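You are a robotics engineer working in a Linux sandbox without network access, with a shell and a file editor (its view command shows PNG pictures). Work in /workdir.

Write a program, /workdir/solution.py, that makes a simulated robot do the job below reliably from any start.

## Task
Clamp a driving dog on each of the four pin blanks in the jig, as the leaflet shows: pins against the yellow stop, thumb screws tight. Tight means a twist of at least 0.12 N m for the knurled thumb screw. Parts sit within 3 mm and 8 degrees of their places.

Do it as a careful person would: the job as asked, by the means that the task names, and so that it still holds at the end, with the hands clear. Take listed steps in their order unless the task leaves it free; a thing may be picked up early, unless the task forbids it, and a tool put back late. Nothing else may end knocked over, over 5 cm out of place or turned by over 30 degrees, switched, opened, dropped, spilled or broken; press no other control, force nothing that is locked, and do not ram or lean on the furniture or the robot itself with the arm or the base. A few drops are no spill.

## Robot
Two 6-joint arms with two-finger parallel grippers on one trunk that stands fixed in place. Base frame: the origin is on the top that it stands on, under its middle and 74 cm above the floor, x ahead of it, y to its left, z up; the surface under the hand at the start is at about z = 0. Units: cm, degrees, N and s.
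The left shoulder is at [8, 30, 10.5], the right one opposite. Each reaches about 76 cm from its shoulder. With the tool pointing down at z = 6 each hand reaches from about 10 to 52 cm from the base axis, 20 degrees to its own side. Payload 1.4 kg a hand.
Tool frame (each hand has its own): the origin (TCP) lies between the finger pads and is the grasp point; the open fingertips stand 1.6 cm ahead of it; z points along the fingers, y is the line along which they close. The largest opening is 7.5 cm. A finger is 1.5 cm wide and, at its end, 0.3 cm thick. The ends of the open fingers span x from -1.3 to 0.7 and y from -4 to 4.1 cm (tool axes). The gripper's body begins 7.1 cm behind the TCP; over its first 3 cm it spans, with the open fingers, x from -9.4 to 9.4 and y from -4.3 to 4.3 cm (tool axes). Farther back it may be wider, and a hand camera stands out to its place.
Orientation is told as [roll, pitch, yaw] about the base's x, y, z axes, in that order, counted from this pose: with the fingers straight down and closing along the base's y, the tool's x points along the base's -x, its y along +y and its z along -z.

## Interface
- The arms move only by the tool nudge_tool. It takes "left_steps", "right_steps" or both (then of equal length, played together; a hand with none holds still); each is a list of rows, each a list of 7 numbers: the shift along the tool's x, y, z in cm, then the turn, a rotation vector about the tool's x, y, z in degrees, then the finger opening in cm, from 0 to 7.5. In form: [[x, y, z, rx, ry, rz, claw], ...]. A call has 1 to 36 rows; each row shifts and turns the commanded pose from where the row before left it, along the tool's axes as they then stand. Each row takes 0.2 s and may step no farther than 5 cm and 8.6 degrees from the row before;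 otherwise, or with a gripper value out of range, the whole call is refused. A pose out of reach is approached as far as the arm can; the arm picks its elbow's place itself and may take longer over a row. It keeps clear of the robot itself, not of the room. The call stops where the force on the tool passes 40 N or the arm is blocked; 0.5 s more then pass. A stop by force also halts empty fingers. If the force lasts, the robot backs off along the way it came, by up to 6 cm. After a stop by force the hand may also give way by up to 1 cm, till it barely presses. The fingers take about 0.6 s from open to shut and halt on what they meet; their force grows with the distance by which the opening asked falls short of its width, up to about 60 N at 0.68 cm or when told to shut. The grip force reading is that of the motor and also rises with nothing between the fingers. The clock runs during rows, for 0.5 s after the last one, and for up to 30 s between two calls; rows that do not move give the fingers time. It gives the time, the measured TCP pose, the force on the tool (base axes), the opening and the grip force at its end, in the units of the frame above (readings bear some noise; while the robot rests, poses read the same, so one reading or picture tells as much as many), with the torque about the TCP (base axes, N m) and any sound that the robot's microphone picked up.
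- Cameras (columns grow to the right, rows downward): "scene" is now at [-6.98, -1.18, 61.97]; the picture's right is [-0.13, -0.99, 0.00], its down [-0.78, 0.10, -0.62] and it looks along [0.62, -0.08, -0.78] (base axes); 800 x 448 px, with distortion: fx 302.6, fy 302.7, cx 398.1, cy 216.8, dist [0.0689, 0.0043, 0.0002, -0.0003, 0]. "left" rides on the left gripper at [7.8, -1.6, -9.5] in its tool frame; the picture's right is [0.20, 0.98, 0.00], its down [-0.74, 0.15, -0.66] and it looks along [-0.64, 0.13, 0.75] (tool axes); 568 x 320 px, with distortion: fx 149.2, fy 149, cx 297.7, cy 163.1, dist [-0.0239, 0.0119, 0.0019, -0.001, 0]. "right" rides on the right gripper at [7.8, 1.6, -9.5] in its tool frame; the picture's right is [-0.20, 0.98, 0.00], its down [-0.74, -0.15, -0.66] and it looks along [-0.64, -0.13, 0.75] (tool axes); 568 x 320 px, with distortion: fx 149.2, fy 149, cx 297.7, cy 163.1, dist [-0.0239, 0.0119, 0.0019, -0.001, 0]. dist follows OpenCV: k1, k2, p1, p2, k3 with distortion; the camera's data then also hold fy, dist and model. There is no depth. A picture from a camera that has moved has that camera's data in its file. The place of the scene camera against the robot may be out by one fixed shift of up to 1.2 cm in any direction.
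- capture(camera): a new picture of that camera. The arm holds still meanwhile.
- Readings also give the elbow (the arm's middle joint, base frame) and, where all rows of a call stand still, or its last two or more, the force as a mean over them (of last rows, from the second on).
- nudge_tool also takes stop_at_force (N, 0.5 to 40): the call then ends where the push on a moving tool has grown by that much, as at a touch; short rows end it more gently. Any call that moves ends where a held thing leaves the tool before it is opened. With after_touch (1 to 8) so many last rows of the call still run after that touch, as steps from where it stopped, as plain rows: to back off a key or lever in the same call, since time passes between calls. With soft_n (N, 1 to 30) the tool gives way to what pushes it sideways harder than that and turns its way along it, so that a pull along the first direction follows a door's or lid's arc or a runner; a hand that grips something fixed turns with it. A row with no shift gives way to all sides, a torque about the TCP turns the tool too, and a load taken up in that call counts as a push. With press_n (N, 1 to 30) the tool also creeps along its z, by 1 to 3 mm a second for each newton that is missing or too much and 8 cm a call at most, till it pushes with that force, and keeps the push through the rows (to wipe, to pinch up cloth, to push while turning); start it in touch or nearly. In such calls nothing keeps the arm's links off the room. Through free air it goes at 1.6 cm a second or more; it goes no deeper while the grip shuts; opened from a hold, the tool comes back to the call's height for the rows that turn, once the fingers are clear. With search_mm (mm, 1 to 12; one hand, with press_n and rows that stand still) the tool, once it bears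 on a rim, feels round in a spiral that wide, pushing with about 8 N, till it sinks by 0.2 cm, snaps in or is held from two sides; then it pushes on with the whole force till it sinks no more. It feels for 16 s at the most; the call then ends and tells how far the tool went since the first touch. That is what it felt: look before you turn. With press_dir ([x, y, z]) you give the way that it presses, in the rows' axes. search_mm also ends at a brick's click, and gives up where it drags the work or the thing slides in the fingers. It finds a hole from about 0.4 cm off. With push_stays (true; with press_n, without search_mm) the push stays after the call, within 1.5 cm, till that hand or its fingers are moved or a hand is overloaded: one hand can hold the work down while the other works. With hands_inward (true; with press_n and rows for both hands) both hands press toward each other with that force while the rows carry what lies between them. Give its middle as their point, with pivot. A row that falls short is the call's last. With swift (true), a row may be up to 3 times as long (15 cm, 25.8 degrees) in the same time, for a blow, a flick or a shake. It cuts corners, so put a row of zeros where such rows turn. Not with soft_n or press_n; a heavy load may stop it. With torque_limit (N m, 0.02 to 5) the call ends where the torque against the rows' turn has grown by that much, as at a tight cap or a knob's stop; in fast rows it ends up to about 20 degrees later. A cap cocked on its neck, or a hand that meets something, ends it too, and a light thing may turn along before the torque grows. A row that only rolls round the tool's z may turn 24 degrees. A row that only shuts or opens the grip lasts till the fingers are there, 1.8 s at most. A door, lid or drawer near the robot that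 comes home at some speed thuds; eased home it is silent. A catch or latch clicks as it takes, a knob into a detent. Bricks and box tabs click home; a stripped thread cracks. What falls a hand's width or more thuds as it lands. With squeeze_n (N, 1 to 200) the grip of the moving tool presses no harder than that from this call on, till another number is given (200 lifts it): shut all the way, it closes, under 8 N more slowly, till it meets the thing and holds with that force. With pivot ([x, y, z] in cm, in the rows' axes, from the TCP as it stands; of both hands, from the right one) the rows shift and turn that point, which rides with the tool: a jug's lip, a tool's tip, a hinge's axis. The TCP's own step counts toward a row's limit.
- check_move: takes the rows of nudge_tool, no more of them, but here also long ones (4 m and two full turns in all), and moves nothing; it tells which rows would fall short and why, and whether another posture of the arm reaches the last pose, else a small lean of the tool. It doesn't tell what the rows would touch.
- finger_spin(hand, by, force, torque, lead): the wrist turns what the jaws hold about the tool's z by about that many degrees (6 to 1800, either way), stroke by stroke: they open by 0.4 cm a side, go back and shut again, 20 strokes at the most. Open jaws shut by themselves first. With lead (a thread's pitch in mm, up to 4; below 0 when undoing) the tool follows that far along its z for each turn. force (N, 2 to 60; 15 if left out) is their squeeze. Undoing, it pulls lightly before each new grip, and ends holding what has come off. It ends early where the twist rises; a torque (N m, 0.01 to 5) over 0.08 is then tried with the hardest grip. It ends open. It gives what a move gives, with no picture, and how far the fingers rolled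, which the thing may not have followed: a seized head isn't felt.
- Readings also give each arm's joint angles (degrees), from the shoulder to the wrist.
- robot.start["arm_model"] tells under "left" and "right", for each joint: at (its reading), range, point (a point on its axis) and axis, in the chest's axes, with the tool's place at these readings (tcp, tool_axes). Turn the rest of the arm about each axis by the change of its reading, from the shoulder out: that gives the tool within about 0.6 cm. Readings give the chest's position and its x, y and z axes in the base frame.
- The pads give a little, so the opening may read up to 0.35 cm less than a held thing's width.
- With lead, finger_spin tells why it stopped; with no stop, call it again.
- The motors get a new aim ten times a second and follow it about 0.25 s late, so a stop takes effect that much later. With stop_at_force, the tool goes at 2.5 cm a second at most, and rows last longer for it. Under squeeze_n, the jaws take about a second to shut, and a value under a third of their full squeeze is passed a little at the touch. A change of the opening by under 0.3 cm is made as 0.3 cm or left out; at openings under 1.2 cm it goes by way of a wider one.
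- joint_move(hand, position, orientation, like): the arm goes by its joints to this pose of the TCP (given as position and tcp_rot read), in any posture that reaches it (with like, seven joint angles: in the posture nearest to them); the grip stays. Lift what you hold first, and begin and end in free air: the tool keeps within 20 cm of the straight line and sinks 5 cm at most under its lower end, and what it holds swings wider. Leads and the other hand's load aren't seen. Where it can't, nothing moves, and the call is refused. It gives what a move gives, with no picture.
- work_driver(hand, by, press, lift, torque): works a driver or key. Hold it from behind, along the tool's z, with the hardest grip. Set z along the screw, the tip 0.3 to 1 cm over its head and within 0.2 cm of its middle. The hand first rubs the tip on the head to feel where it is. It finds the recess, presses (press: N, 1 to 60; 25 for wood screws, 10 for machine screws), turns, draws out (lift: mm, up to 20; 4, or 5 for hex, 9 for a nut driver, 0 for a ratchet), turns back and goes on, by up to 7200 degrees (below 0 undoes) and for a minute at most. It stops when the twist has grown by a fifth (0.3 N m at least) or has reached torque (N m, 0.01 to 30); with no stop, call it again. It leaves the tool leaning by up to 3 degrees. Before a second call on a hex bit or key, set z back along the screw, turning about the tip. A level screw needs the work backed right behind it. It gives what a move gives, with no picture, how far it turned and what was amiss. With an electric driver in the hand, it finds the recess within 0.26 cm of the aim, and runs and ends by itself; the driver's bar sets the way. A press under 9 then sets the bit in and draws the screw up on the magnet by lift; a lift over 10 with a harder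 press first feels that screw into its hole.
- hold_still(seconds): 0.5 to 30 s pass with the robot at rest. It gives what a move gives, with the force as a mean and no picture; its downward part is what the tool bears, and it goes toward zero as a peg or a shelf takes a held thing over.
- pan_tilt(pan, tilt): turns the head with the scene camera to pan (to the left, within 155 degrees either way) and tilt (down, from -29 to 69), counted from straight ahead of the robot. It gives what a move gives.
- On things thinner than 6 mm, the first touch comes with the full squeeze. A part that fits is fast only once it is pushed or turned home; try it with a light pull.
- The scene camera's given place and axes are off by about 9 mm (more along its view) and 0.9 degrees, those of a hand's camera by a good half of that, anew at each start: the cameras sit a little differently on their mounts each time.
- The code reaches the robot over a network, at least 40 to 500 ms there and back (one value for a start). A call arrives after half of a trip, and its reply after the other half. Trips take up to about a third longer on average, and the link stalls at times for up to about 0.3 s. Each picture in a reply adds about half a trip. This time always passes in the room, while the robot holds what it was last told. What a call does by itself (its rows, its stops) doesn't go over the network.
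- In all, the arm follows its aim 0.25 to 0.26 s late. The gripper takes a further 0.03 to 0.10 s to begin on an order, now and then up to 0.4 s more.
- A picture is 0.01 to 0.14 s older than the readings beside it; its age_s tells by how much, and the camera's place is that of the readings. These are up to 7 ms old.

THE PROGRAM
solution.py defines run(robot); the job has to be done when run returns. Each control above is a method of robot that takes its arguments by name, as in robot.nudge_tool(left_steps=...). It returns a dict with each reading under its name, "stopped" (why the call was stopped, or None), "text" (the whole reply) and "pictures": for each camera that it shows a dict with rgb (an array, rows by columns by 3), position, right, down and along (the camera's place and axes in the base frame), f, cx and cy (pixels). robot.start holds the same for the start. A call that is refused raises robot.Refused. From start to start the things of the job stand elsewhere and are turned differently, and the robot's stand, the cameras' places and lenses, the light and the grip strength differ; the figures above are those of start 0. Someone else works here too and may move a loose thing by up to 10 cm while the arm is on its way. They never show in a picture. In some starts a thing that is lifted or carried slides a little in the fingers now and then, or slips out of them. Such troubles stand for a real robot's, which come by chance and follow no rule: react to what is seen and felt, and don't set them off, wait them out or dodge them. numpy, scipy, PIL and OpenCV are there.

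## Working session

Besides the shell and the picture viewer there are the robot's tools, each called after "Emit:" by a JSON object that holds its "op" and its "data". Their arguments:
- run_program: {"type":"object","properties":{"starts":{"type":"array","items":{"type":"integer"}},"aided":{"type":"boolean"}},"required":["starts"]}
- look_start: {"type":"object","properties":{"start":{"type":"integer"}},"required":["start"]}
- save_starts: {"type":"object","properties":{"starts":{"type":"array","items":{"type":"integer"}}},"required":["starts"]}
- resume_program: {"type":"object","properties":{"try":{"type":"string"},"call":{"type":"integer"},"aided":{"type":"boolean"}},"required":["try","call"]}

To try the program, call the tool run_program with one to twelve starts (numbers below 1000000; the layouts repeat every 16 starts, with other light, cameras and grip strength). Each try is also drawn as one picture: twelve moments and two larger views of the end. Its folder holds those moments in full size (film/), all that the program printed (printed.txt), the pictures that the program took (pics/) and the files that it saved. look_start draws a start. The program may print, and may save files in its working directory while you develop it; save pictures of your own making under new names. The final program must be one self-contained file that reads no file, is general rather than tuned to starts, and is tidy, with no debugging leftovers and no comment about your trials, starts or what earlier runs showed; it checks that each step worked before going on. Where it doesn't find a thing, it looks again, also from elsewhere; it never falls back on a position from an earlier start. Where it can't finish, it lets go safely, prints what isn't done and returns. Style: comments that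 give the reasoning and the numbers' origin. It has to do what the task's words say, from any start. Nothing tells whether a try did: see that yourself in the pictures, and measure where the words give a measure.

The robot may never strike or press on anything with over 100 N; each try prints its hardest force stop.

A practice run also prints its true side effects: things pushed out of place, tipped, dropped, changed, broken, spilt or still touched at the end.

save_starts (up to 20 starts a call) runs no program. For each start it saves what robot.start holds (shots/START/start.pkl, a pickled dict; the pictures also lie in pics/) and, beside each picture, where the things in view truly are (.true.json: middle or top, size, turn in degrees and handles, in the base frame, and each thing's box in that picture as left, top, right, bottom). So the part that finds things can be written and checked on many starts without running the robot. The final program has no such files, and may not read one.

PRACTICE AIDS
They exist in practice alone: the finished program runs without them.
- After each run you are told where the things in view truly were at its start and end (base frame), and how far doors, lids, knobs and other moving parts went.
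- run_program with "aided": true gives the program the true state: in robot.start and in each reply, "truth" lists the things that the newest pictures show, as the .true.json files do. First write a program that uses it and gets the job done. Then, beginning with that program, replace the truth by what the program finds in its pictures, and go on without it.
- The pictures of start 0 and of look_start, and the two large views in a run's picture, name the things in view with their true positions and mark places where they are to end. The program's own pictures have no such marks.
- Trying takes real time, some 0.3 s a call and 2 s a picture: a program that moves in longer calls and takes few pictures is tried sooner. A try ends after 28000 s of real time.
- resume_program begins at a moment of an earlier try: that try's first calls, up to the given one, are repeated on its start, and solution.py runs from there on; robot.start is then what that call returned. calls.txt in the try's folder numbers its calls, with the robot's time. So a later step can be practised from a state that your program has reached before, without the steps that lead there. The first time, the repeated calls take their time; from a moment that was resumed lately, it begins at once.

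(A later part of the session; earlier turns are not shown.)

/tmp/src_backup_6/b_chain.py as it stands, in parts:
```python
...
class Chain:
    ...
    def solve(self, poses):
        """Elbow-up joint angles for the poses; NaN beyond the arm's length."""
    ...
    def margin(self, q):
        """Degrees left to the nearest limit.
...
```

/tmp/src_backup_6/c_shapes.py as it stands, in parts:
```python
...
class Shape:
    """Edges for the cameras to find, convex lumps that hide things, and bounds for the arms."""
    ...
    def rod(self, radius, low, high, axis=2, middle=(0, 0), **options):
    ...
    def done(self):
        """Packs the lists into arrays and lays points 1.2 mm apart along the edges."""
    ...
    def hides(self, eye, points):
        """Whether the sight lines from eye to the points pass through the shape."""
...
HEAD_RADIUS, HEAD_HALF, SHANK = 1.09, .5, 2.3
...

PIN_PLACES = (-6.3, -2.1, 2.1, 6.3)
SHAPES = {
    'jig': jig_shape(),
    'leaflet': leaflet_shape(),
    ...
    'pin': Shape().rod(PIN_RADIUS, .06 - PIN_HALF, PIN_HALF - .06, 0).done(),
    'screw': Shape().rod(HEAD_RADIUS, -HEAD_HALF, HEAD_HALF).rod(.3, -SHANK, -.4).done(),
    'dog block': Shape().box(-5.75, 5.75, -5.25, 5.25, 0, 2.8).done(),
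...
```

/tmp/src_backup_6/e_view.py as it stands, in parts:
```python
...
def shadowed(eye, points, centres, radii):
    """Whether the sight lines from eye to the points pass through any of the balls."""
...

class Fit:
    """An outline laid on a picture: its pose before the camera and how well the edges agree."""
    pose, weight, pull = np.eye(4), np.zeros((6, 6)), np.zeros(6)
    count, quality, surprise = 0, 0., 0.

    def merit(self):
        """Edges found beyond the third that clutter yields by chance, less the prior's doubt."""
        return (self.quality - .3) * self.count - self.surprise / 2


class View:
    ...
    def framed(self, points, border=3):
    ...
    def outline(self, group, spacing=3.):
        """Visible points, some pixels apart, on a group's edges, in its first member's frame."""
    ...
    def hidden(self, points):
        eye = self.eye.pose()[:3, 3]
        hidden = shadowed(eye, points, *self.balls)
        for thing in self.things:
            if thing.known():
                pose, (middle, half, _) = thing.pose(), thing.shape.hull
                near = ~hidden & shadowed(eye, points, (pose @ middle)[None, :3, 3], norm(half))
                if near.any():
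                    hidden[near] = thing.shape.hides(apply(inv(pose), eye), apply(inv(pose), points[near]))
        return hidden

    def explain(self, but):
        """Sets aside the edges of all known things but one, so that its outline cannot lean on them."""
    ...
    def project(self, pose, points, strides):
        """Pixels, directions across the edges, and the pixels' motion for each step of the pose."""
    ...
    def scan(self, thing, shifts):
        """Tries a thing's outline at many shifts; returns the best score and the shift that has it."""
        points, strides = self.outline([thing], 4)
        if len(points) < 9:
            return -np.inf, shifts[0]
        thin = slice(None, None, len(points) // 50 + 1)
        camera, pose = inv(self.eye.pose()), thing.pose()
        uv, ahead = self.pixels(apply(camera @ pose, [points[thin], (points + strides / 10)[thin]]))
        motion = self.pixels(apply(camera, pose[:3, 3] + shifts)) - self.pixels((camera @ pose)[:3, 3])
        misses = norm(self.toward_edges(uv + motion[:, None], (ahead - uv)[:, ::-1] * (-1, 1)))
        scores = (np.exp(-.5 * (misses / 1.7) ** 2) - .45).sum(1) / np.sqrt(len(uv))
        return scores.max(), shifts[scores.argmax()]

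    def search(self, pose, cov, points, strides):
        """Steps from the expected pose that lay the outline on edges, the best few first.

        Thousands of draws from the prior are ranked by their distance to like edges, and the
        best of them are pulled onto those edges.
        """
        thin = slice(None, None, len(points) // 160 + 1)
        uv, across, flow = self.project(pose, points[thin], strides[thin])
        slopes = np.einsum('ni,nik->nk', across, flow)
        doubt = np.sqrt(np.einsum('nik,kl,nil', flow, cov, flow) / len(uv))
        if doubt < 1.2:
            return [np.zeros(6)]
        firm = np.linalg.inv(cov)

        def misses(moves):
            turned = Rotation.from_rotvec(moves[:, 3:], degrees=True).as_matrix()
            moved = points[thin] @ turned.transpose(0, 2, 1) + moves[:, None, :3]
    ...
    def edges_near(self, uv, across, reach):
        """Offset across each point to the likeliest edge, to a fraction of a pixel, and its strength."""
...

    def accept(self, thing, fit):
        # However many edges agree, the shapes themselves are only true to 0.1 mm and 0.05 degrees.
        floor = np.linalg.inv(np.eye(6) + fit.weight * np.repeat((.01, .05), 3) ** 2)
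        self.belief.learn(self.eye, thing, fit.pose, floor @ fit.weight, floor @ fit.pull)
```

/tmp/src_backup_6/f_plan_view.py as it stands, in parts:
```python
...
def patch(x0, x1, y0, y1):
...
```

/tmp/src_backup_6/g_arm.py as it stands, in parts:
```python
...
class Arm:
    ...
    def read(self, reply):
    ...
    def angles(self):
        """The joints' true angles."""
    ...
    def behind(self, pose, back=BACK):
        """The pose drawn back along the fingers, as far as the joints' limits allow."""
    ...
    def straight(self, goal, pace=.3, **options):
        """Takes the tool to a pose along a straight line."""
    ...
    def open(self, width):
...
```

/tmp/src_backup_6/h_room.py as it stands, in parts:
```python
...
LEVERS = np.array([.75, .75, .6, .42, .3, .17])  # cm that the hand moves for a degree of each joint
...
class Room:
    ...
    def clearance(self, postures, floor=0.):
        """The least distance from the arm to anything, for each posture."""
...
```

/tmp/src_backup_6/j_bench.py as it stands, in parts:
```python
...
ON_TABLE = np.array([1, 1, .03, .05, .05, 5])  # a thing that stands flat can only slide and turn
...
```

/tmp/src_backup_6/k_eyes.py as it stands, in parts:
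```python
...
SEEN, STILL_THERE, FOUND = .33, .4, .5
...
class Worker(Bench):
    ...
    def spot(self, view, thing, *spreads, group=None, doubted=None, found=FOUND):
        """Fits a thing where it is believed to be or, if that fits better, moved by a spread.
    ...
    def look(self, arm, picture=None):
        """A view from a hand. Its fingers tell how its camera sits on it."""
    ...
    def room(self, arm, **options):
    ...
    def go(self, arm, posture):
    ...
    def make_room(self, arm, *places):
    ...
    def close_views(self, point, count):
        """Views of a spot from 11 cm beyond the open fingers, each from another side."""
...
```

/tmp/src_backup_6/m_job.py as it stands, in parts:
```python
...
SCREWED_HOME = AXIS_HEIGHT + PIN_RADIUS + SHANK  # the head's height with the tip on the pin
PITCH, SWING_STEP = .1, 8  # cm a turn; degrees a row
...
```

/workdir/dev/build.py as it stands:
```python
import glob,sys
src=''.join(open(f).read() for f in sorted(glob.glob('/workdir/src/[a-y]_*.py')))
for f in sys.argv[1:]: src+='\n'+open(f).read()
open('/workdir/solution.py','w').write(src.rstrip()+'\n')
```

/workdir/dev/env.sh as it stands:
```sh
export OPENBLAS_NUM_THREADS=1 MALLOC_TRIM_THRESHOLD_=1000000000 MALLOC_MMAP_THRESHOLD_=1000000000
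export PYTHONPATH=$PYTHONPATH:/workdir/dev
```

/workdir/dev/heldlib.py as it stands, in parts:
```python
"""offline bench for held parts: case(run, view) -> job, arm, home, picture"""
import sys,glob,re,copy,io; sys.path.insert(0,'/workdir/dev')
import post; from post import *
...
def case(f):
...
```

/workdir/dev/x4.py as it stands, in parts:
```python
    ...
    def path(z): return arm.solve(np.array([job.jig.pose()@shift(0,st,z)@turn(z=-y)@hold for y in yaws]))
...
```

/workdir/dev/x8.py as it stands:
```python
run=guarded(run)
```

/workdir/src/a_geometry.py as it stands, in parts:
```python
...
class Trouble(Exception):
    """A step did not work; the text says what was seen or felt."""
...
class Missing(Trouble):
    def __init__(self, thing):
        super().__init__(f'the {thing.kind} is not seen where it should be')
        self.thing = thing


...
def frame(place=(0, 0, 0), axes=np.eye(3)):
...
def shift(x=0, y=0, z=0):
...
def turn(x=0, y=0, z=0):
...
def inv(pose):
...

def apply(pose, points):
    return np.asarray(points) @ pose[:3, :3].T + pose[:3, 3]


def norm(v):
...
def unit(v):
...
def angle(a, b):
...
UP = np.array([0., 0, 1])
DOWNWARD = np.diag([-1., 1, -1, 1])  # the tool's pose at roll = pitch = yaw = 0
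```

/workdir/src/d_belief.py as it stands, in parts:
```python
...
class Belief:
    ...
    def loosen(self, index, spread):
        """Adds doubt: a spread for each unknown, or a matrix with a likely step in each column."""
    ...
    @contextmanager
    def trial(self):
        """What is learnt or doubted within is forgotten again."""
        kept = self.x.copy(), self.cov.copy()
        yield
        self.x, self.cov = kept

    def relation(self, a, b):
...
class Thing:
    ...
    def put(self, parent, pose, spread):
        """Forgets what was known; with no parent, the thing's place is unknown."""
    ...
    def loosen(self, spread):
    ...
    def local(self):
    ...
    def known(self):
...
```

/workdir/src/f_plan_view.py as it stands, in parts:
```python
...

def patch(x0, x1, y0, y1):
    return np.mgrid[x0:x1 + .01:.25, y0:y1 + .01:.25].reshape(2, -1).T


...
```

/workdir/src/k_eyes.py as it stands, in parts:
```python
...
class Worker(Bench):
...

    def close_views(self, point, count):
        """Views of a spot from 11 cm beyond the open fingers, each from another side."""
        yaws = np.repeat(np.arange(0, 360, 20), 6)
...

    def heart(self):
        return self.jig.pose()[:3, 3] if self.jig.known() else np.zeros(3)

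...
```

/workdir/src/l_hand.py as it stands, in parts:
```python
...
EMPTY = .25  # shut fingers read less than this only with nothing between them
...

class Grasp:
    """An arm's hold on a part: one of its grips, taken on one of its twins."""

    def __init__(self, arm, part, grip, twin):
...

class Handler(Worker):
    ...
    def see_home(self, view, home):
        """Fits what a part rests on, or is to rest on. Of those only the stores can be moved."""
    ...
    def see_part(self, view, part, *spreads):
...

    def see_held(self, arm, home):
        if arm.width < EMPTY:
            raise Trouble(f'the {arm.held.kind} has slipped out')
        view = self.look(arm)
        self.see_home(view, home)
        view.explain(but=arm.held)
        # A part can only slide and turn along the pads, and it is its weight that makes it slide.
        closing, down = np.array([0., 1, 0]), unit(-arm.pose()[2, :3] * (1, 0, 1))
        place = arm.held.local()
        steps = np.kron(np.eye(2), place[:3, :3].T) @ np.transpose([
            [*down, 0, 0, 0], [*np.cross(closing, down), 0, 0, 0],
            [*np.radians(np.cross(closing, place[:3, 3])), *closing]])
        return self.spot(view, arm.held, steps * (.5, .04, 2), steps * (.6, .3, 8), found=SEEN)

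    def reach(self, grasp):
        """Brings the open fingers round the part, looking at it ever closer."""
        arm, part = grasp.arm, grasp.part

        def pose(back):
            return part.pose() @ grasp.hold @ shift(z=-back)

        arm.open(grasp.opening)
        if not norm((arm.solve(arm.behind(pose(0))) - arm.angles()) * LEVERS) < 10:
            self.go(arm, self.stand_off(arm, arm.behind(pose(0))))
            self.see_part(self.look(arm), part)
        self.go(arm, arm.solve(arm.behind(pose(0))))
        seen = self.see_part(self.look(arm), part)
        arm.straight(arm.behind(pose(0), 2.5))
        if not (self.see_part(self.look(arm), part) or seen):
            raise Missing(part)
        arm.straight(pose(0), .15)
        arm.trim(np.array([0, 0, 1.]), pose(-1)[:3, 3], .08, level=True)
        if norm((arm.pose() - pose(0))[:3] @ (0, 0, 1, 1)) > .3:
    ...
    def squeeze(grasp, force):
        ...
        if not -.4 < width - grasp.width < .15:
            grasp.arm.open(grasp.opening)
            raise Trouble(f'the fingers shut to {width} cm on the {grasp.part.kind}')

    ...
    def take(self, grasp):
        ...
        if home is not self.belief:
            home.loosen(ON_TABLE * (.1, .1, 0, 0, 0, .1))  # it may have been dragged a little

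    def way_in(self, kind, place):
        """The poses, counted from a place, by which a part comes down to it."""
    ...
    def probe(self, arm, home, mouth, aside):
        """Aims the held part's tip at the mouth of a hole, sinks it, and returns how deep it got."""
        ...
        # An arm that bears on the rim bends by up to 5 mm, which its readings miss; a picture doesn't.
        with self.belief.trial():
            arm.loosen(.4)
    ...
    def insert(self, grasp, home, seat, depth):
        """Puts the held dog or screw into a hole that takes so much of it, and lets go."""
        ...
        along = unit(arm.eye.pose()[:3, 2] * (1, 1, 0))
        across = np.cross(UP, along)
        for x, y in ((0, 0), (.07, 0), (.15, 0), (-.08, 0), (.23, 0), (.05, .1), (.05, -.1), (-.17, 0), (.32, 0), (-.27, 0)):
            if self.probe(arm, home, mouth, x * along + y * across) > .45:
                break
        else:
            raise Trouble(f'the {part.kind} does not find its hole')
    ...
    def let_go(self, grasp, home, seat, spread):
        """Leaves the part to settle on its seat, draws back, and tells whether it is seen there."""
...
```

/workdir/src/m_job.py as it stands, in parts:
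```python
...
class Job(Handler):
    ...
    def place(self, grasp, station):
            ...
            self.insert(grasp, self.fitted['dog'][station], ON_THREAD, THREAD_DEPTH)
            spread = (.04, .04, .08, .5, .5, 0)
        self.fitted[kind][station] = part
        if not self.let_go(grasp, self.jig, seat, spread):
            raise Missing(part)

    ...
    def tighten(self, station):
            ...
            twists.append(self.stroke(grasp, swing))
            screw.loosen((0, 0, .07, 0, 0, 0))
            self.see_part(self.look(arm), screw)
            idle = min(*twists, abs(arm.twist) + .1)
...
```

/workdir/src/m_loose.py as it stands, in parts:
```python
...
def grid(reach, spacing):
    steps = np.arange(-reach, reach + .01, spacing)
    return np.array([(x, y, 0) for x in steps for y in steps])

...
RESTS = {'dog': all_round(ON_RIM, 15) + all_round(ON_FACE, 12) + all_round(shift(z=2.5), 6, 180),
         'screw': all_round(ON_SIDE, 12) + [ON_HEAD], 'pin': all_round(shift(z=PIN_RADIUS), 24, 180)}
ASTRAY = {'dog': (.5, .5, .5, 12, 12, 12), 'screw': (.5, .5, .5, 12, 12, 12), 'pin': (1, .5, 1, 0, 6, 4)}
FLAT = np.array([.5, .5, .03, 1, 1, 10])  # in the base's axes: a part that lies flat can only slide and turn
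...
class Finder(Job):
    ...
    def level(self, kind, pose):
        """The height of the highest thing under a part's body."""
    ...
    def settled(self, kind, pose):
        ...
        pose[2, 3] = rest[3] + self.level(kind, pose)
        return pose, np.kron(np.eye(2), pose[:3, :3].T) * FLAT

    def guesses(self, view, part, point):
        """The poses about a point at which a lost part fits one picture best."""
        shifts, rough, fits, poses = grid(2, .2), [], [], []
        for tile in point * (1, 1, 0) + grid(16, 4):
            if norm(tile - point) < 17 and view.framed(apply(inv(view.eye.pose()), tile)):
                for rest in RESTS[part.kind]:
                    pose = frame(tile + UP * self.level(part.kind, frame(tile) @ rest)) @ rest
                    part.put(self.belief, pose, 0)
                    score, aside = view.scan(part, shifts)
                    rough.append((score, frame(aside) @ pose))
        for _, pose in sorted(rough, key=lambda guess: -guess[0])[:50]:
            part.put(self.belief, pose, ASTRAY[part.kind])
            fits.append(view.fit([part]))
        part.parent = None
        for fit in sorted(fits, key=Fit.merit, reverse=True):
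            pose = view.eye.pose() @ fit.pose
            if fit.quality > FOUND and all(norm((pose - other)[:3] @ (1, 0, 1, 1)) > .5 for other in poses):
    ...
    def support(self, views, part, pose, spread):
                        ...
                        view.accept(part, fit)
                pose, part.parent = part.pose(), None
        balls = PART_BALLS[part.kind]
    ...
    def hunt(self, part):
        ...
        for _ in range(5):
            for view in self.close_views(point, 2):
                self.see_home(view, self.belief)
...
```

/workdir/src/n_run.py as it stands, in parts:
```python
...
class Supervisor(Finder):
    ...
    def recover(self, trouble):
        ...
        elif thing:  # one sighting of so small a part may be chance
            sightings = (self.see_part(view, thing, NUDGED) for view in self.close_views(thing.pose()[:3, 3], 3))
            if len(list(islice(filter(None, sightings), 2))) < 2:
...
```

```bash
cd /workdir; . dev/env.sh; python dev/held.py 02[4-9] 03 2>&1 | cut -c1-120 | head -90; grep -l "slipped" runs/*/printed.txt; grep -h "held thing" runs/0[23]*/log.txt | sort | uniq -c | sort -rn | head
```

```text
== 02[4-9]
024_start15 113 screw q=0.78 n=30 s=1.3 moved [ 0.01  0.03  0.04 -2.92  0.88 -0.03] in jig [ -0.
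024_start9 82 pin q=0.68 n=97 s=3.4 moved [-0.16  0.01  0.   -0.01 -0.04 -0.03] in jig [-8.76 
025_start101 78 pin q=0.75 n=89 s=7.3 moved [-0.17 -0.    0.04 -0.05 -0.12 -0.27] in jig [ -9.44
025_start104 39 pin q=0.76 n=105 s=2.9 moved [ 0.21 -0.04 -0.11 -0.06  0.67  0.11] in jig [-9.56
025_start104 68 pin q=0.77 n=95 s=1.5 moved [-0.17 -0.01 -0.01  0.08 -0.29  0.16] in jig [-8.15 
025_start110 46 dog q=0.68 n=48 s=1.2 moved [ 0.02 -0.17  0.19 -4.78  1.64 -5.29] in jig [-0.02 
025_start110 70 dog q=0.61 n=58 s=2.7 moved [ 0.    0.09  0.07  3.7  -0.25  0.51] in jig [-0.22 
025_start110 72 dog q=0.54 n=49 s=2.2 moved [ 0.   -0.09 -0.14  1.75 -0.23  1.35] in jig [-0.15 
025_start111 105 screw q=0.81 n=31 s=0.6 moved [ 0.14  0.19 -0.15  2.15 -2.29 -0.84] in jig [  0.
025_start112 46 pin q=0.82 n=84 s=2.5 moved [ 0.11  0.06  0.08  0.39  2.33 -1.88] in jig [ -8.42
dog depths [ 5  9  4  0  0  2  1  4  9 15 11]
screw depths [ 0  0  0  6  1  1  2 13 20  1  0]
dog q [0.48 0.53 0.68 0.81] n [43. 46. 50. 55.]
pin q [0.49 0.59 0.73 0.83] n [ 13.   20.4  93.  101. ]
screw q [0.48 0.54 0.69 0.8 ] n [20.52 25.   29.   32.  ]
== 03
030_start201 175 screw q=0.83 n=23 s=1.9 moved [ 0.03  0.16 -0.53 -0.84  0.15  0.  ] in jig [-0.7
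030_start202 7 dog q=0.61 n=39 s=5.5 moved [-0.04 -0.33 -0.72  7.42 -0.14 -0.1 ] in jig [ -0.18
030_start204 44 pin q=0.67 n=77 s=1.5 moved [-0.11  0.01 -0.11  0.    0.26  0.26] in jig [-6.04 
030_start205 42 pin q=0.73 n=94 s=1.3 moved [-0.12  0.   -0.08  0.01 -0.86 -0.07] in jig [-8.77 
030_start205 123 screw q=0.52 n=28 s=0.7 moved [-0.04 -0.21 -0.26  1.25 -0.26 -0.01] in jig [ 0.0
030_start205 144 screw q=0.81 n=18 s=1.0 moved [ 0.01 -0.02 -0.4  -1.48  0.02 -0.01] in jig [ 0.1
030_start207 139 screw q=0.66 n=22 s=2.0 moved [ 0.02  0.03  0.14 -2.64  0.97  0.  ] in jig [ 0.8
030_start209 66 pin q=0.77 n=83 s=1.7 moved [ 0.14 -0.    0.05 -0.02  1.11 -0.34] in jig [-9.5  
030_start209 94 pin q=0.75 n=86 s=2.6 moved [-0.19  0.03  0.09 -0.01  1.09 -0.36] in jig [-8.55 
030_start209 107 screw q=0.50 n=23 s=0.3 moved [ 0.08 -0.03 -0.19  0.46  1.24  0.  ] in jig [ -0.
030_start210 34 dog q=0.72 n=37 s=5.7 moved [ 0.    0.16 -0.86  0.9   0.67 -0.17] in jig [-0.12 
030_start210 44 pin q=0.80 n=60 s=2.8 moved [-0.15  0.02  0.01 -0.03 -0.14 -0.08] in jig [ -8.36
030_start211 22 dog q=0.76 n=45 s=1.5 moved [-0.   -0.09 -0.15  0.14  0.14  0.01] in jig [-0.24 
030_start211 30 dog q=0.66 n=45 s=2.1 moved [-0.   -0.11 -0.17 -0.3  -0.2   0.03] in jig [-0.17 
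030_start211 31 dog q=0.68 n=51 s=1.2 moved [-0.    0.04 -0.14 -2.08  0.13  0.13] in jig [ -0.07
031_start201 26 dog q=0.80 n=31 s=0.9 moved [ 0.    0.09 -0.53  0.01  0.09 -0.02] in jig [ -0.16
031_start201 70 pin q=0.84 n=75 s=2.8 moved [ 0.14 -0.04 -0.13 -0.01 -1.51  0.65] in jig [ -8.54
031_start202 58 pin q=0.81 n=83 s=2.2 moved [-0.   -0.01 -0.14 -0.01  2.49 -0.26] in jig [-9.14 
031_start202 84 pin q=0.76 n=88 s=2.1 moved [-0.05 -0.06 -0.16 -0.    2.75 -0.74] in jig [ -9.  
031_start202 183 screw q=0.70 n=27 s=0.3 moved [ 0.01 -0.02 -0.21  0.12  0.03  0.  ] in jig [-0.4
031_start203 38 dog q=0.82 n=45 s=0.7 moved [-0.01 -0.02 -0.37 -0.52  0.07  0.01] in jig [ 0.1  
031_start203 154 screw q=0.67 n=26 s=0.3 moved [ 0.01 -0.01 -0.21  0.35  0.18 -0.01] in jig [-0.2
031_start204 46 pin q=0.74 n=75 s=0.7 moved [ 0.01 -0.01 -0.15  0.   -1.16  0.13] in jig [-5.71 
031_start205 108 screw q=0.40 n=22 s=0.5 moved [-0.   -0.02  0.04 -5.27  0.94  0.  ] in jig [ -0.
031_start205 109 screw q=0.45 n=16 s=0.3 moved [ 0.    0.02 -0.28 -0.03  0.01  0.  ] in jig [ -0.
031_start209 72 pin q=0.72 n=90 s=1.1 moved [-0.3  -0.03 -0.22 -0.    1.12  0.03] in jig [ -9.06
031_start209 73 pin q=0.58 n=82 s=1.3 moved [ 0.02  0.04  0.2  -0.    0.7  -0.24] in jig [ -8.84
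031_start209 98 screw q=0.65 n=28 s=1.0 moved [ 0.25 -0.1  -0.34 -0.87 -2.43 -0.01] in jig [ -0.
031_start209 127 screw q=0.81 n=17 s=1.1 moved [ 0.    0.14 -0.57  0.28  0.01  0.  ] in jig [-0.0
031_start209 133 screw q=0.93 n=15 s=1.1 moved [-0.   -0.15 -0.52 -4.24  0.01 -0.02] in jig [-0.1
031_start209 162 screw q=0.70 n=28 s=0.6 moved [ 0.15 -0.06 -0.27  0.33  0.97 -0.  ] in jig [ -0.
031_start209 240 screw q=0.43 n=20 s=0.3 moved [-0.01  0.01  0.23  0.26  0.42 -0.  ] in jig [-0.0
031_start210 26 dog q=0.75 n=40 s=0.7 moved [ 0.    0.03 -0.37  0.71  0.    0.  ] in jig [  0.16
031_start210 143 screw q=0.83 n=20 s=0.4 moved [-0.01  0.01  0.07  3.36  2.86  0.02] in jig [-0.1
031_start211 7 dog q=0.49 n=40 s=2.6 moved [-0.01  0.07 -0.57  2.22  0.01 -0.05] in jig [-0.68 
031_start211 9 dog q=0.38 n=43 s=4.9 moved [-0.01  0.09  1.05  1.52  0.   -0.02] in jig [-0.04 
031_start211 11 dog q=0.34 n=35 s=5.3 moved [-0.    0.4   1.11 -2.76  0.01 -0.02] in jig [ 0.3  
031_start211 13 dog q=0.37 n=38 s=3.6 moved [-0.    0.44  0.68 10.23  0.05  0.05] in jig [ 0.   
031_start212 56 pin q=0.85 n=86 s=3.7 moved [ 0.   -0.02 -0.44 -0.01  3.05  0.1 ] in jig [-9.31 
031_start214 10 dog q=0.58 n=49 s=0.3 moved [ 0.   -0.   -0.24  0.05 -0.01 -0.02] in jig [ 0.83 
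031_start215 44 pin q=0.71 n=102 s=2.1 moved [ 0.02 -0.01 -0.26  0.01  2.34  0.06] in jig [-9.07
dog depths [ 3  7  2  1  1  3  7 12 25 25 16]
screw depths [ 0  0  0  1  6  5  7 20 45  1  0]
dog q [0.46 0.58 0.71 0.82] n [31. 35. 41. 50.]
pin q [0.48 0.56 0.7  0.82] n [16. 55. 84. 94.]
screw q [0.37 0.49 0.67 0.78] n [13. 16. 22. 28.]
      1 STOPPED stopped in row 5 (right hand): the held thing left the tool; the commanded pose is now the measured one
      1 STOPPED stopped in row 3 (right hand): the held thing left the tool; the commanded pose is now the measured one
      1 STOPPED stopped in row 23 (right hand): the held thing left the tool; the commanded pose is now the measured one
      1 STOPPED stopped in row 22 (right hand): the held thing left the tool; the commanded pose is now the measured one
      1 RECOVER right arm: stopped in row 5 (right hand): the held thing left the tool; the commanded pose is now the measured one ['fit_next', 'place', 'insert', 'bring', 'go', 'glide', 'move', 'send']
      1 RECOVER right arm: stopped in row 3 (right hand): the held thing left the tool; the commanded pose is now the measured one ['fit_next', 'fit_next', 'place', 'insert', 'probe', 'trim', 'move', 'send']
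      1 <run_path>.Trouble: the right arm stopped: stopped in row 23 (right hand): the held thing left the tool; the commanded pose is now the measured one
      1 <run_path>.Trouble: the right arm stopped: stopped in row 22 (right hand): the held thing left the tool; the commanded pose is now the measured one
      1    TEXT stopped in row 5 (right hand): the held thing left the tool; the commanded pose is now the measured one
      1    TEXT stopped in row 3 (right hand): the held thing left the tool; the commanded pose is now the measured one
```

```bash
cd /workdir; for f in $(grep -l "held thing left" runs/*/log.txt); do echo $f; grep -n -E "^PLAN|held thing left" $f | grep -B1 -m1 "held thing" | cut -c1-170; done; ls runs | wc -l; grep -h "^PLAN pin" runs/031*/log.txt | cut -c1-100 | head -20
```

```text
runs/023_start0/log.txt
712:PLAN screw 0 -> -10.5 right w=2.18 hold [-0.42  0.    1.18] z [ 0.12  0.23 -0.97]
877:STOPPED stopped in row 22 (right hand): the held thing left the tool; the commanded pose is now the measured one
runs/023_start6/log.txt
535:PLAN screw 1 -> 3.5 right w=2.18 hold [-0.04  0.23  0.98] z [ 0.05 -0.12 -0.99]
688:STOPPED stopped in row 23 (right hand): the held thing left the tool; the commanded pose is now the measured one
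runs/025_start102/log.txt
166:PLAN dog 0 -> -10.5 right w=1.38 hold [-0.   -0.64  1.03] z [ 0.01 -0.38 -0.92]
186:STOPPED stopped in row 5 (right hand): the held thing left the tool; the commanded pose is now the measured one
runs/031_start211/log.txt
12:PLAN dog 3 -> 10.5 right w=1.38 hold [-0.   -0.35  1.16] z [ 0.04 -0.12 -0.99]
67:STOPPED stopped in row 3 (right hand): the held thing left the tool; the commanded pose is now the measured one
105
PLAN pin 2 -> 10.5 left w=1.2 hold [-0.57  0.    0.98] z [ 0.12 -0.06 -0.99]
PLAN pin 1 -> 3.5 left w=1.2 hold [-0.57  0.    0.98] z [ 0.12 -0.06 -0.99]
PLAN pin 0 -> -10.5 right w=1.2 hold [0.57 0.3  0.93] z [ 0.02  0.33 -0.94]
PLAN pin 3 -> -3.5 left w=1.2 hold [-0.44  0.    0.94] z [ 0.23 -0.12 -0.97]
PLAN pin 1 -> 10.5 left w=1.2 hold [-0.57  0.    0.98] z [ 0.13  0.02 -0.99]
PLAN pin 3 -> 3.5 left w=1.2 hold [-0.57  0.    0.98] z [ 0.13  0.02 -0.99]
PLAN pin 2 -> -3.5 left w=1.2 hold [-0.44  0.    0.94] z [ 0.26  0.04 -0.97]
PLAN pin 0 -> -10.5 right w=1.2 hold [-0.44  0.29  0.89] z [ 0.21  0.33 -0.92]
PLAN pin 2 -> 10.5 left w=1.2 hold [-0.57  0.    0.98] z [ 0.12  0.05 -0.99]
PLAN pin 3 -> 3.5 left w=1.2 hold [-0.57  0.    0.98] z [ 0.12  0.05 -0.99]
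PLAN pin 1 -> -3.5 left w=1.2 hold [-0.44  0.    0.94] z [ 0.24  0.11 -0.97]
PLAN pin 0 -> -10.5 right w=1.2 hold [-0.32  0.27  0.84] z [ 0.23  0.42 -0.88]
PLAN pin 3 -> 3.5 right w=1.2 hold [0.83 0.   1.  ] z [ 0.13 -0.03 -0.99]
PLAN pin 2 -> 10.5 right w=1.2 hold [0.83 0.   1.  ] z [ 0.13 -0.03 -0.99]
PLAN pin 1 -> -10.5 right w=1.2 hold [-0.57  0.    0.98] z [ 0.13 -0.03 -0.99]
PLAN pin 0 -> -3.5 right w=1.2 hold [-0.57  0.    0.98] z [ 0.13 -0.03 -0.99]
PLAN pin 3 -> 10.5 left w=1.2 hold [-0.57  0.    0.98] z [ 0.13 -0.02 -0.99]
PLAN pin 2 -> 3.5 left w=1.2 hold [-0.44  0.    0.94] z [ 0.25 -0.05 -0.97]
PLAN pin 1 -> -10.5 right w=1.2 hold [-0.44  0.29  0.89] z [ 0.32  0.24 -0.92]
PLAN pin 0 -> -3.5 right w=1.2 hold [0.7  0.16 0.99] z [ 0.03  0.15 -0.99]
```

```bash
cd /workdir; . dev/env.sh; python - <<'E'
import sys; sys.path.insert(0,'/workdir/dev'); from edit import sub
sub('d_belief.py','''    def trial(self):
        """What is learnt or doubted within is forgotten again."""
        kept = self.x.copy(), self.cov.copy()
        yield
        self.x, self.cov = kept
''','''    def trial(self, thing):
        """What is learnt or doubted within is forgotten again, and so is where the thing is put."""
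        kept = self.x.copy(), self.cov.copy(), thing.parent, thing.nominal
        yield
        self.x, self.cov, thing.parent, thing.nominal = kept
''')
sub('l_hand.py','with self.belief.trial():','with self.belief.trial(part):')
sub('m_loose.py','with self.belief.trial():','with self.belief.trial(part):')
sub('m_loose.py','pose, part.parent = part.pose(), None','pose = part.pose()')
sub('e_view.py','''        """Tries a thing's outline at many shifts; returns the best score and the shift that has it."""''',
'''        """Tries a thing's outline at many shifts on its parent; returns the best score and its shift."""''')
sub('e_view.py','''        camera, pose = inv(self.eye.pose()), thing.pose()
        uv, ahead''','''        camera, pose = inv(self.eye.pose()) @ thing.parent.pose(), thing.local()
        uv, ahead''')
sub('e_view.py','''    def accept(self, thing, fit):''','''    def trawl(self, thing, parent, poses, shifts, spread, count):
        """Seeks a thing at many poses, each shifted about, and fits it at the likeliest; the best first.

        The spread is given in the parent's axes.
        """
        rough, fits = [], []
        with self.belief.trial(thing):
            for pose in poses:
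                thing.put(parent, pose, 0)
                score, aside = self.scan(thing, shifts)
                rough.append((score, frame(aside) @ pose))
            for _, pose in sorted(rough, key=lambda guess: -guess[0])[:count]:
                thing.put(parent, pose, steps_in(pose, spread))
                fits.append(self.fit([thing]))
        return sorted(fits, key=Fit.merit, reverse=True)

    def accept(self, thing, fit):''')
sub('a_geometry.py','''def apply(pose, points):''','''def steps_in(pose, sizes):
    """Steps of these sizes along and about the outer axes, as columns in the pose's own axes."""
    return np.kron(np.eye(2), pose[:3, :3].T) * sizes


def apply(pose, points):''')
sub('m_loose.py','np.kron(np.eye(2), pose[:3, :3].T) * FLAT','steps_in(pose, FLAT)')
sub('m_loose.py','''        shifts, rough, fits, poses = grid(2, .2), [], [], []
        for tile in point * (1, 1, 0) + grid(16, 4):
            if norm(tile - point) < 17 and view.framed(apply(inv(view.eye.pose()), tile)):
                for rest in RESTS[part.kind]:
                    pose = frame(tile + UP * self.level(part.kind, frame(tile) @ rest)) @ rest
                    part.put(self.belief, pose, 0)
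                    score, aside = view.scan(part, shifts)
                    rough.append((score, frame(aside) @ pose))
        for _, pose in sorted(rough, key=lambda guess: -guess[0])[:50]:
            part.put(self.belief, pose, ASTRAY[part.kind])
            fits.append(view.fit([part]))
        part.parent = None
        for fit in sorted(fits, key=Fit.merit, reverse=True):
''','''        tiles = point * (1, 1, 0) + grid(16, 4)
        tiles = tiles[(norm(tiles - point) < 17) & view.framed(apply(inv(view.eye.pose()), tiles))]
        starts = [frame(tile + UP * self.level(part.kind, frame(tile) @ rest)) @ rest
                  for tile in tiles for rest in RESTS[part.kind]]
        poses = []
        for fit in view.trawl(part, self.belief, starts, grid(2, .2), ASTRAY[part.kind], 50):
''')
sub('m_loose.py',"'pin': (1, .5, 1, 0, 6, 4)}","'pin': (.7, .7, .7, 5, 5, 5)}")
# held parts
sub('l_hand.py','''    def see_held(self, arm, home):
        if arm.width < EMPTY:
            raise Trouble(f'the {arm.held.kind} has slipped out')
        view = self.look(arm)
        self.see_home(view, home)
        view.explain(but=arm.held)
        # A part can only slide and turn along the pads, and it is its weight that makes it slide.
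        closing, down = np.array([0., 1, 0]), unit(-arm.pose()[2, :3] * (1, 0, 1))
        place = arm.held.local()
        steps = np.kron(np.eye(2), place[:3, :3].T) @ np.transpose([
            [*down, 0, 0, 0], [*np.cross(closing, down), 0, 0, 0],
            [*np.radians(np.cross(closing, place[:3, 3])), *closing]])
        return self.spot(view, arm.held, steps * (.5, .04, 2), steps * (.6, .3, 8), found=SEEN)
''','''    def see_held(self, arm, home):
        """Fits what the held part is being brought to, and then the part, which may have slid."""
        part, place = arm.held, arm.held.local()
        if arm.width < EMPTY:
            raise Trouble(f'the {part.kind} has slipped out')
        view = self.look(arm)
        self.see_home(view, home)
        view.explain(but=part)
        # A part can only slide and turn along the pads, and it is its weight that makes it slide.
        closing, down = np.array([0., 1, 0]), unit(-arm.pose()[2, :3] * (1, 0, 1))
        steps = steps_in(place, 1) @ np.transpose([
            [*down, 0, 0, 0], [*np.cross(closing, down), 0, 0, 0],
            [*np.radians(np.cross(closing, place[:3, 3])), *closing]])
        near = self.spot(view, part, steps * (.5, .04, 2), steps * (.6, .3, 8), found=SEEN) or Fit()
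        if near.quality < .62:
            self.seek_held(view, arm, near.merit())

    @staticmethod
    def seek_held(view, arm, merit):
        """Seeks the held part all over the pads. If it has slid far, the move has to be planned anew."""
        part, place = arm.held, arm.held.local()
        poses = [frame(place[:3, 3] + (0, 0, z)) @ turn(y=tilt) @ frame(axes=place[:3, :3])
                 for z in (0, .8, 1.6, 2.4) for tilt in range(-56, 57, 8)]
        shifts, spread = np.insert(patch(-1.5, 1.5, -.5, .5, .12), 1, 0, 1), (.2, .02, .2, .3, 6, .3)
        fit = view.trawl(part, arm, poses, shifts, spread, 10)[0]
        pose = arm.eye.local() @ fit.pose
        # Among so many poses, a wrong one can gain up to 8 edges on the right one by chance.
        if fit.merit() > merit + 9 and norm((pose - place)[:3, 3]) > .6:
            part.put(arm, pose, steps_in(pose, spread))
            view.accept(part, fit)
            raise Trouble(f'the {part.kind} has slid in the fingers')
''')
sub('f_plan_view.py','''def patch(x0, x1, y0, y1):
    return np.mgrid[x0:x1 + .01:.25, y0:y1 + .01:.25].reshape(2, -1).T''','''def patch(x0, x1, y0, y1, spacing=.25):
    return np.mgrid[x0:x1 + .01:spacing, y0:y1 + .01:spacing].reshape(2, -1).T''')
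sub('m_loose.py','''    steps = np.arange(-reach, reach + .01, spacing)
    return np.array([(x, y, 0) for x in steps for y in steps])''','''    return np.insert(patch(-reach, reach, -reach, reach, spacing), 2, 0, 1)''')
sub('l_hand.py','''            home.loosen(ON_TABLE * (.1, .1, 0, 0, 0, .1))  # it may have been dragged a little
''','''            home.loosen(ON_TABLE * (.1, .1, 0, 0, 0, .1))  # it may have been dragged a little
        self.see_held(arm, home)
''')
sub('l_hand.py','''x * along + y * across) > .45:''','''x * along + y * across) > .62:''')
sub('l_hand.py','''        seen = self.see_part(self.look(arm), part)
        arm.straight(arm.behind(pose(0), 2.5))
        if not (self.see_part(self.look(arm), part) or seen):
            raise Missing(part)''','''        seen = self.see_part(self.look(arm), part)
        arm.straight(arm.behind(pose(0), 2.5))
        # The jig tells where its parts are, and the fingers will tell whether they are there.
        if not (self.see_part(self.look(arm), part) or seen or part.parent is self.jig):
            raise Missing(part)''')
sub('l_hand.py','''            grasp.arm.open(grasp.opening)
            raise Trouble(f'the fingers shut to {width} cm on the {grasp.part.kind}')''','''            grasp.arm.open(grasp.opening)
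            raise Missing(grasp.part, f'is not where the fingers shut, to {width} cm')''')
sub('a_geometry.py','''    def __init__(self, thing):
        super().__init__(f'the {thing.kind} is not seen where it should be')''','''    def __init__(self, thing, how='is not seen where it should be'):
        super().__init__(f'the {thing.kind} {how}')''')
sub('m_job.py','''            spread = (.04, .04, .08, .5, .5, 0)
        self.fitted[kind][station] = part
        if not self.let_go(grasp, self.jig, seat, spread):
''','''            spread = (.07, .07, .08, 1.5, 1.5, 0)
        self.fitted[kind][station] = part
        # A black screw over the dark jig may not show; the grip that turns it will feel it.
        if not self.let_go(grasp, self.jig, seat, spread) and kind != 'screw':
''')
sub('m_job.py','''            screw.loosen((0, 0, .07, 0, 0, 0))
''','''            sunk = min(PITCH * len(swing) * SWING_STEP / 360, max(screw.local()[2, 3] - SCREWED_HOME, 0))
            screw.nominal = shift(z=-sunk * (twists[-1] < np.inf)) @ screw.nominal
            screw.loosen((0, 0, .07, 0, 0, 0))
''')
# close views
sub('e_view.py','''        hidden = shadowed(eye, points, *self.balls)
        for thing in self.things:
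            if thing.known():
                pose, (middle, half, _) = thing.pose(), thing.shape.hull
                near = ~hidden & shadowed(eye, points, (pose @ middle)[None, :3, 3], norm(half))
                if near.any():
                    hidden[near] = thing.shape.hides(apply(inv(pose), eye), apply(inv(pose), points[near]))
        return hidden
''','''        return blocked(eye, points, self.things, shadowed(eye, points, *self.balls))
''')
sub('e_view.py','''class Fit:''','''def blocked(eye, points, things, hidden):
    """Adds to the hidden points those whose sight lines from eye pass through any of the things."""
    for thing in things:
        if thing.known():
            pose, (middle, half, _) = thing.pose(), thing.shape.hull
            near = ~hidden & shadowed(eye, points, (pose @ middle)[None, :3, 3], norm(half))
            if near.any():
                hidden[near] = thing.shape.hides(apply(inv(pose), eye), apply(inv(pose), points[near]))
    return hidden


class Fit:''')
s=open('/workdir/src/k_eyes.py').read(); a=s.index('    def close_views'); b=s.index('    def heart')
open('/workdir/src/k_eyes.py','w').write(s[:a]+'''    def close_views(self, part, point, count):
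        """Views of a spot where a part may be, from some 10 cm beyond the open fingers, each from another side."""
        draws = self.dice.uniform((-6, -5, -13, -25, -60, 0), (0, 5, -7, 25, 40, 360), (700, 6))
        poses = np.array([frame(point) @ turn(z=yaw) @ turn(aside, lean) @ DOWNWARD @ shift(*away)
                          for *away, aside, lean, yaw in draws])
        for arm in sorted(self.arms, key=lambda arm: norm(arm.chain.base - point)):
            postures, eyes = arm.solve(poses), (poses @ arm.eye.local())[:, :3, 3]
            fine = arm.margin(postures) > 5
            fine[fine] = self.room(arm, alone=True).clearance(postures[fine]) > 2
            hidden = blocked(point, eyes, [thing for thing in self.things if thing is not part], ~fine)
            poor = 60 * hidden + angle(eyes - point, UP) / 2 + 4 * norm(eyes - point)
            while fine.any() and count:
                self.make_room(arm, point)
                best = np.where(fine, poor + norm((postures - arm.angles()) * LEVERS) / 2, np.inf).argmin()
                self.go(arm, postures[best])
                if not arm.held and self.room(arm).clearance(arm.angles()[None])[0] > 3:
                    arm.open(7.5)
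                yield self.look(arm)
                fine &= angle(eyes - point, eyes[best] - point) > 28
                count -= 1

'''+s[b:])
sub('m_loose.py','self.close_views(point, 2)','self.close_views(part, point, 2)')
sub('n_run.py','self.close_views(thing.pose()[:3, 3], 3)','self.close_views(thing, thing.pose()[:3, 3], 3)')
E
python dev/build.py; cat > dev/t1.py <<'E'
from heldlib import *
res=[]
for f in sorted(glob.glob('/workdir/runs/031_start*/held/*.pkl')):
    job,arm,home,pic,loc=case(f); part=arm.held
    if part.kind!='screw' or '205' in f or '209' in f: continue
    if len(res) and np.random.rand()<.5: continue
    view=job.look(arm); P,S=view.outline([part],1.); M=inv(view.eye.pose())@part.pose()
    uv,across,flow=view.project(M,P,S); off,stg=view.edges_near(uv,across,2)
    sl=np.einsum('ni,nik->nk',across,flow)
    tip=(P[:,2]<-2.29)&(abs(sl[:,2])>.8*norm(flow[:,:,2]))&(stg>.3)
    if tip.any(): res.append((int(f.split('start')[1][:3]),np.median(off[tip]/sl[tip,2]),np.median(abs(sl[tip,2]))))
r=np.array(res)
for s in np.unique(r[:,0]): print(s,(r[:,0]==s).sum(),np.percentile(r[r[:,0]==s,1],[25,50,75]).round(2),r[r[:,0]==s,2].mean().round(1))
E
cd dev; python t1.py
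```

```text
201.0 9 [-0.01  0.16  0.17] 6.1
202.0 6 [0.12 0.12 0.2 ] 6.6
203.0 12 [-0.04  0.04  0.17] 6.5
204.0 5 [-0.15  0.19  0.28] 6.4
210.0 10 [0.07 0.12 0.2 ] 7.8
212.0 10 [0.15 0.18 0.22] 6.2
213.0 7 [0.13 0.16 0.19] 6.1
214.0 12 [0.11 0.18 0.28] 5.1
215.0 9 [0.05 0.18 0.22] 5.6
```

```bash
cd /workdir; for f in runs/031*/log.txt; do echo -n "$(basename $(dirname $f)): "; grep -E "^PLAN|ENTER" $f | awk '/^PLAN/{printf "| %s ", substr($2,1,1); next}{printf "%s ", $3}' | sed 's/| p //g'; echo; done
```

```text
031_start201: | d 0.81 | d 0.80 | d 0.87 | d 0.92 | s 0.81 | s 0.80 | s 0.70 | s 0.78 
031_start202: | d 0.66 | d 1.01 | d 0.80 | d 0.69 | s 0.85 | s | s 0.81 | s 0.82 | s 0.86 
031_start203: | d 0.76 | d 0.70 | d 0.86 | d 0.91 | s 0.79 | s 0.81 | s 0.80 | s 0.78 
031_start204: | d 1.00 | d 0.99 | d 1.00 | d 0.91 | s 0.84 | s 0.79 | s 0.84 
031_start205: | d 1.07 | d 0.77 | d 0.75 | d 0.92 | s 0.31 0.48 
031_start209: | d 0.86 | d 0.81 | d 0.94 | d 0.92 | s 0.54 | s -0.14 -0.10 0.44 1.11 | s 0.46 | s | s 0.78 | s 0.55 | s 0.82 
031_start210: | d 0.78 | d 0.59 | d 0.07 0.96 | d 0.86 | s 0.86 | s 0.68 | s 0.66 | s 0.47 
031_start211: | d -0.28 
031_start212: | d 0.65 | d 1.10 | d 0.77 | d 0.86 | s 0.69 | s 0.80 | s 0.81 | s 0.61 
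031_start213: | d 0.76 | d 0.98 | d 1.13 | d 0.83 | s 0.85 | s 0.81 | s 0.85 | s 0.81 
031_start214: | d 0.90 | d 1.00 | d 1.09 | d 0.73 | s 0.77 | s 0.81 | s 0.71 | s 0.81 
031_start215: | d 0.94 | d 0.78 | d 0.96 | d 0.89 | s 0.85 | s 0.80 | s 0.82 | s 0.84 
```

```bash
cd /workdir; . dev/env.sh; python - <<'E'
import sys; sys.path.insert(0,'/workdir/dev'); from edit import sub
sub('c_shapes.py',"""    'screw': Shape().rod(HEAD_RADIUS, -HEAD_HALF, HEAD_HALF).rod(.3, -SHANK, -.4).done(),""",
"""    'screw': Shape().rod(HEAD_RADIUS, -HEAD_HALF, HEAD_HALF).rod(.3, .12 - SHANK, -.4).done(),""")
sub('c_shapes.py',"""PIN_PLACES = (-6.3, -2.1, 2.1, 6.3)
SHAPES = {""","""PIN_PLACES = (-6.3, -2.1, 2.1, 6.3)
# Pins and screws are drawn a little short, since their chamfered ends look it.
SHAPES = {""")
sub('l_hand.py','''        across = np.cross(UP, along)
        for x, y in ((0, 0), (.07, 0), (.15, 0), (-.08, 0), (.23, 0), (.05, .1), (.05, -.1), (-.17, 0), (.32, 0), (-.27, 0)):
            if self.probe(arm, home, mouth, x * along + y * across) > .62:
                break
''','''        across, needed = np.cross(UP, along), .62
        for x, y in FEELERS:
            sunk = self.probe(arm, home, mouth, x * along + y * across)
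            if sunk > needed:
                break
            needed = min(needed, sunk + .5)  # a miss shows what the rim reads; a hit is 8 mm deeper
''')
sub('l_hand.py','''

class Grasp:''','''# The spots about a hole at which a tip is tried, along the camera's line of sight and across it.
FEELERS = ((0, 0), (.07, 0), (.15, 0), (-.08, 0), (0, 0), (.23, 0), (.05, .1), (.05, -.1),
           (-.17, 0), (.32, 0), (-.27, 0), (.04, 0))


class Grasp:''')
E
python dev/build.py; cat dev/dry.py | head -60; cd dev; time python dry.py 3 2>&1 | tail -5
```

```text
"""dry run: ideal joints, no pictures; tests the planning on the saved layouts"""
from layouts import *
class Ideal:
    class Refused(Exception): pass
    def __init__(s,st): s.start=st
def dry(i,kinds=('dog','pin','screw')):
    t0=time.time(); j=bench(i,Supervisor); LEAFS={}
    worst=[9,None]; rows=[0]; EXT=np.zeros(4)
    def move(self,postures,**k):
        postures=np.array(postures); assert np.isfinite(postures).all()
        rows[0]+=len(postures)+4
        c=Room(j,self,self.width,[p for k in j.parts.values() for p in k if norm((p.pose()-self.pose())[:3,3])<8]).clearance(postures).min()
        if c<worst[0]: worst[:]=round(c,2),[sys._getframe(k).f_code.co_name for k in (1,2,3,4)],self.side,postures[[0,-1]].round().tolist(),sum(map(len,j.done.values()))
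        EXT[:]=np.maximum(EXT,extent(*self.balls(postures,self.hand(self.width))).max(0)[::6])
        e=extent(*self.balls(postures,self.hand(self.width))).max(0)[18]
        if self.chain.tool(postures[-1])[2,3]>52: print(' UP'+self.side[0],postures[-1].round().astype(int),end='')
        if c<0 or (e>47.7 and i%16 in(0,2,14,15)): print('\n  !!',round(c,1),round(e,1),self.side,[sys._getframe(k).f_code.co_name for k in (1,2,3,4,5)],postures[[0,-1]].round().tolist())
        self.q=postures[-1]; self.twist=.1
        if self.claw==0 and not self.held:
            j.n+=1; self.twist=.5*(j.n>2)
        if self.held and self.held.kind=='pin' and len(postures)==9 and k.get('hold')==2: pass
    Arm.move=move; Arm.error=lambda s,l,w:np.zeros(6); Arm.relax=lambda s:None; Arm.trim=lambda s,*a,**k:0
    def op(s,w): s.held=None; s.width=s.claw=w
    def grip(s,f): s.width=j.w; s.claw=0; return j.w
    Arm.open=op; Arm.grip=grip
    Job.look=lambda s,*a:None; Job.see_held=lambda s,*a:True; Job.see_home=lambda s,*a:None; Job.spot=lambda s,*a,**k:True
    def reach(s,g): j.w=g.width; j.n=0; Handler.reach(s,g)
    Job.reach=reach
    def tg(s,arms,screw):
        r=TG(s,arms,screw); screw.nominal[2,3]=SCREWED_HOME; print(f' t{r[0].arm.side[0]}{len(r[1])}/{angle(r[1][0][:3,2],-UP):.0f}',end=''); return r
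    def sg(s,*a):
        r=SG(s,*a); print(f' s{r[0].arm.side[0]}{r[1]:.1f}',end=''); return r
    def pl(s,parts):
        r=PL(s,parts)
        if not r: print(' NOPLAN',end=''); return r
        g,y=r; print(f' | {g.arm.side[0]}{STATIONS.index(y)} l{angle((g.part.pose()@g.hold)[:3,2],-UP):.0f}',end=''); return g,y
    Job.turning_grasp,Job.sliding_grasp,Job.plan=tg,sg,pl
    print('layout',i,'leaflet',j.leaflet.known())
    try:
        for kind in kinds:
            print('  ',kind,end='')
            while len(j.done[kind])<4: j.fit_next(kind)
            print()
        j.finish()
    except Trouble as e:
        import traceback; print('\n   TROUBLE',e,[f.name for f in traceback.extract_tb(e.__traceback__)])
    print('   ext +x+y-x-y',EXT.round(1),'worst',worst[0],worst[1][2:],'rows',rows[0],'time',round(time.time()-t0),flush=True)
    return j
TG,SG,PL=Job.turning_grasp,Job.sliding_grasp,Job.plan
if __name__=='__main__':
    for i in sys.argv[1:]: dry(int(i))
  !! -0.1 70.6 right ['glide', 'go', 'reach', 'reach', 'take'] [[-2.0, 22.0, 74.0, 81.0, 90.0, 1.0], [-61.0, 19.0, 86.0, 68.0, 92.0, 12.0]]
 | r2 l7 | r3 l7 | r0 l15
   pin | r2 l7 sr2.4 sr2.4 | r3 l0 sr2.4 sr2.4 | r0 l7 sr2.4 sr2.4 | r1 l7 sr2.4 sr2.4
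   screw | r1 l7 tr25/5 | r0 l7 tr25/5 | r2 l7 tr25/5 | r3 l7 tr25/5
   ext +x+y-x-y [52.8  9.6 10.6 77.4] worst -0.1 ['reach', 'reach'] rows 3035 time 176
real	2m56.826s
user	2m49.102s
sys	0m7.639s
```

```bash
cd /workdir; . dev/env.sh; python dev/build.py dev/dbg.py dev/x8.py
```

```text
(no output)
```

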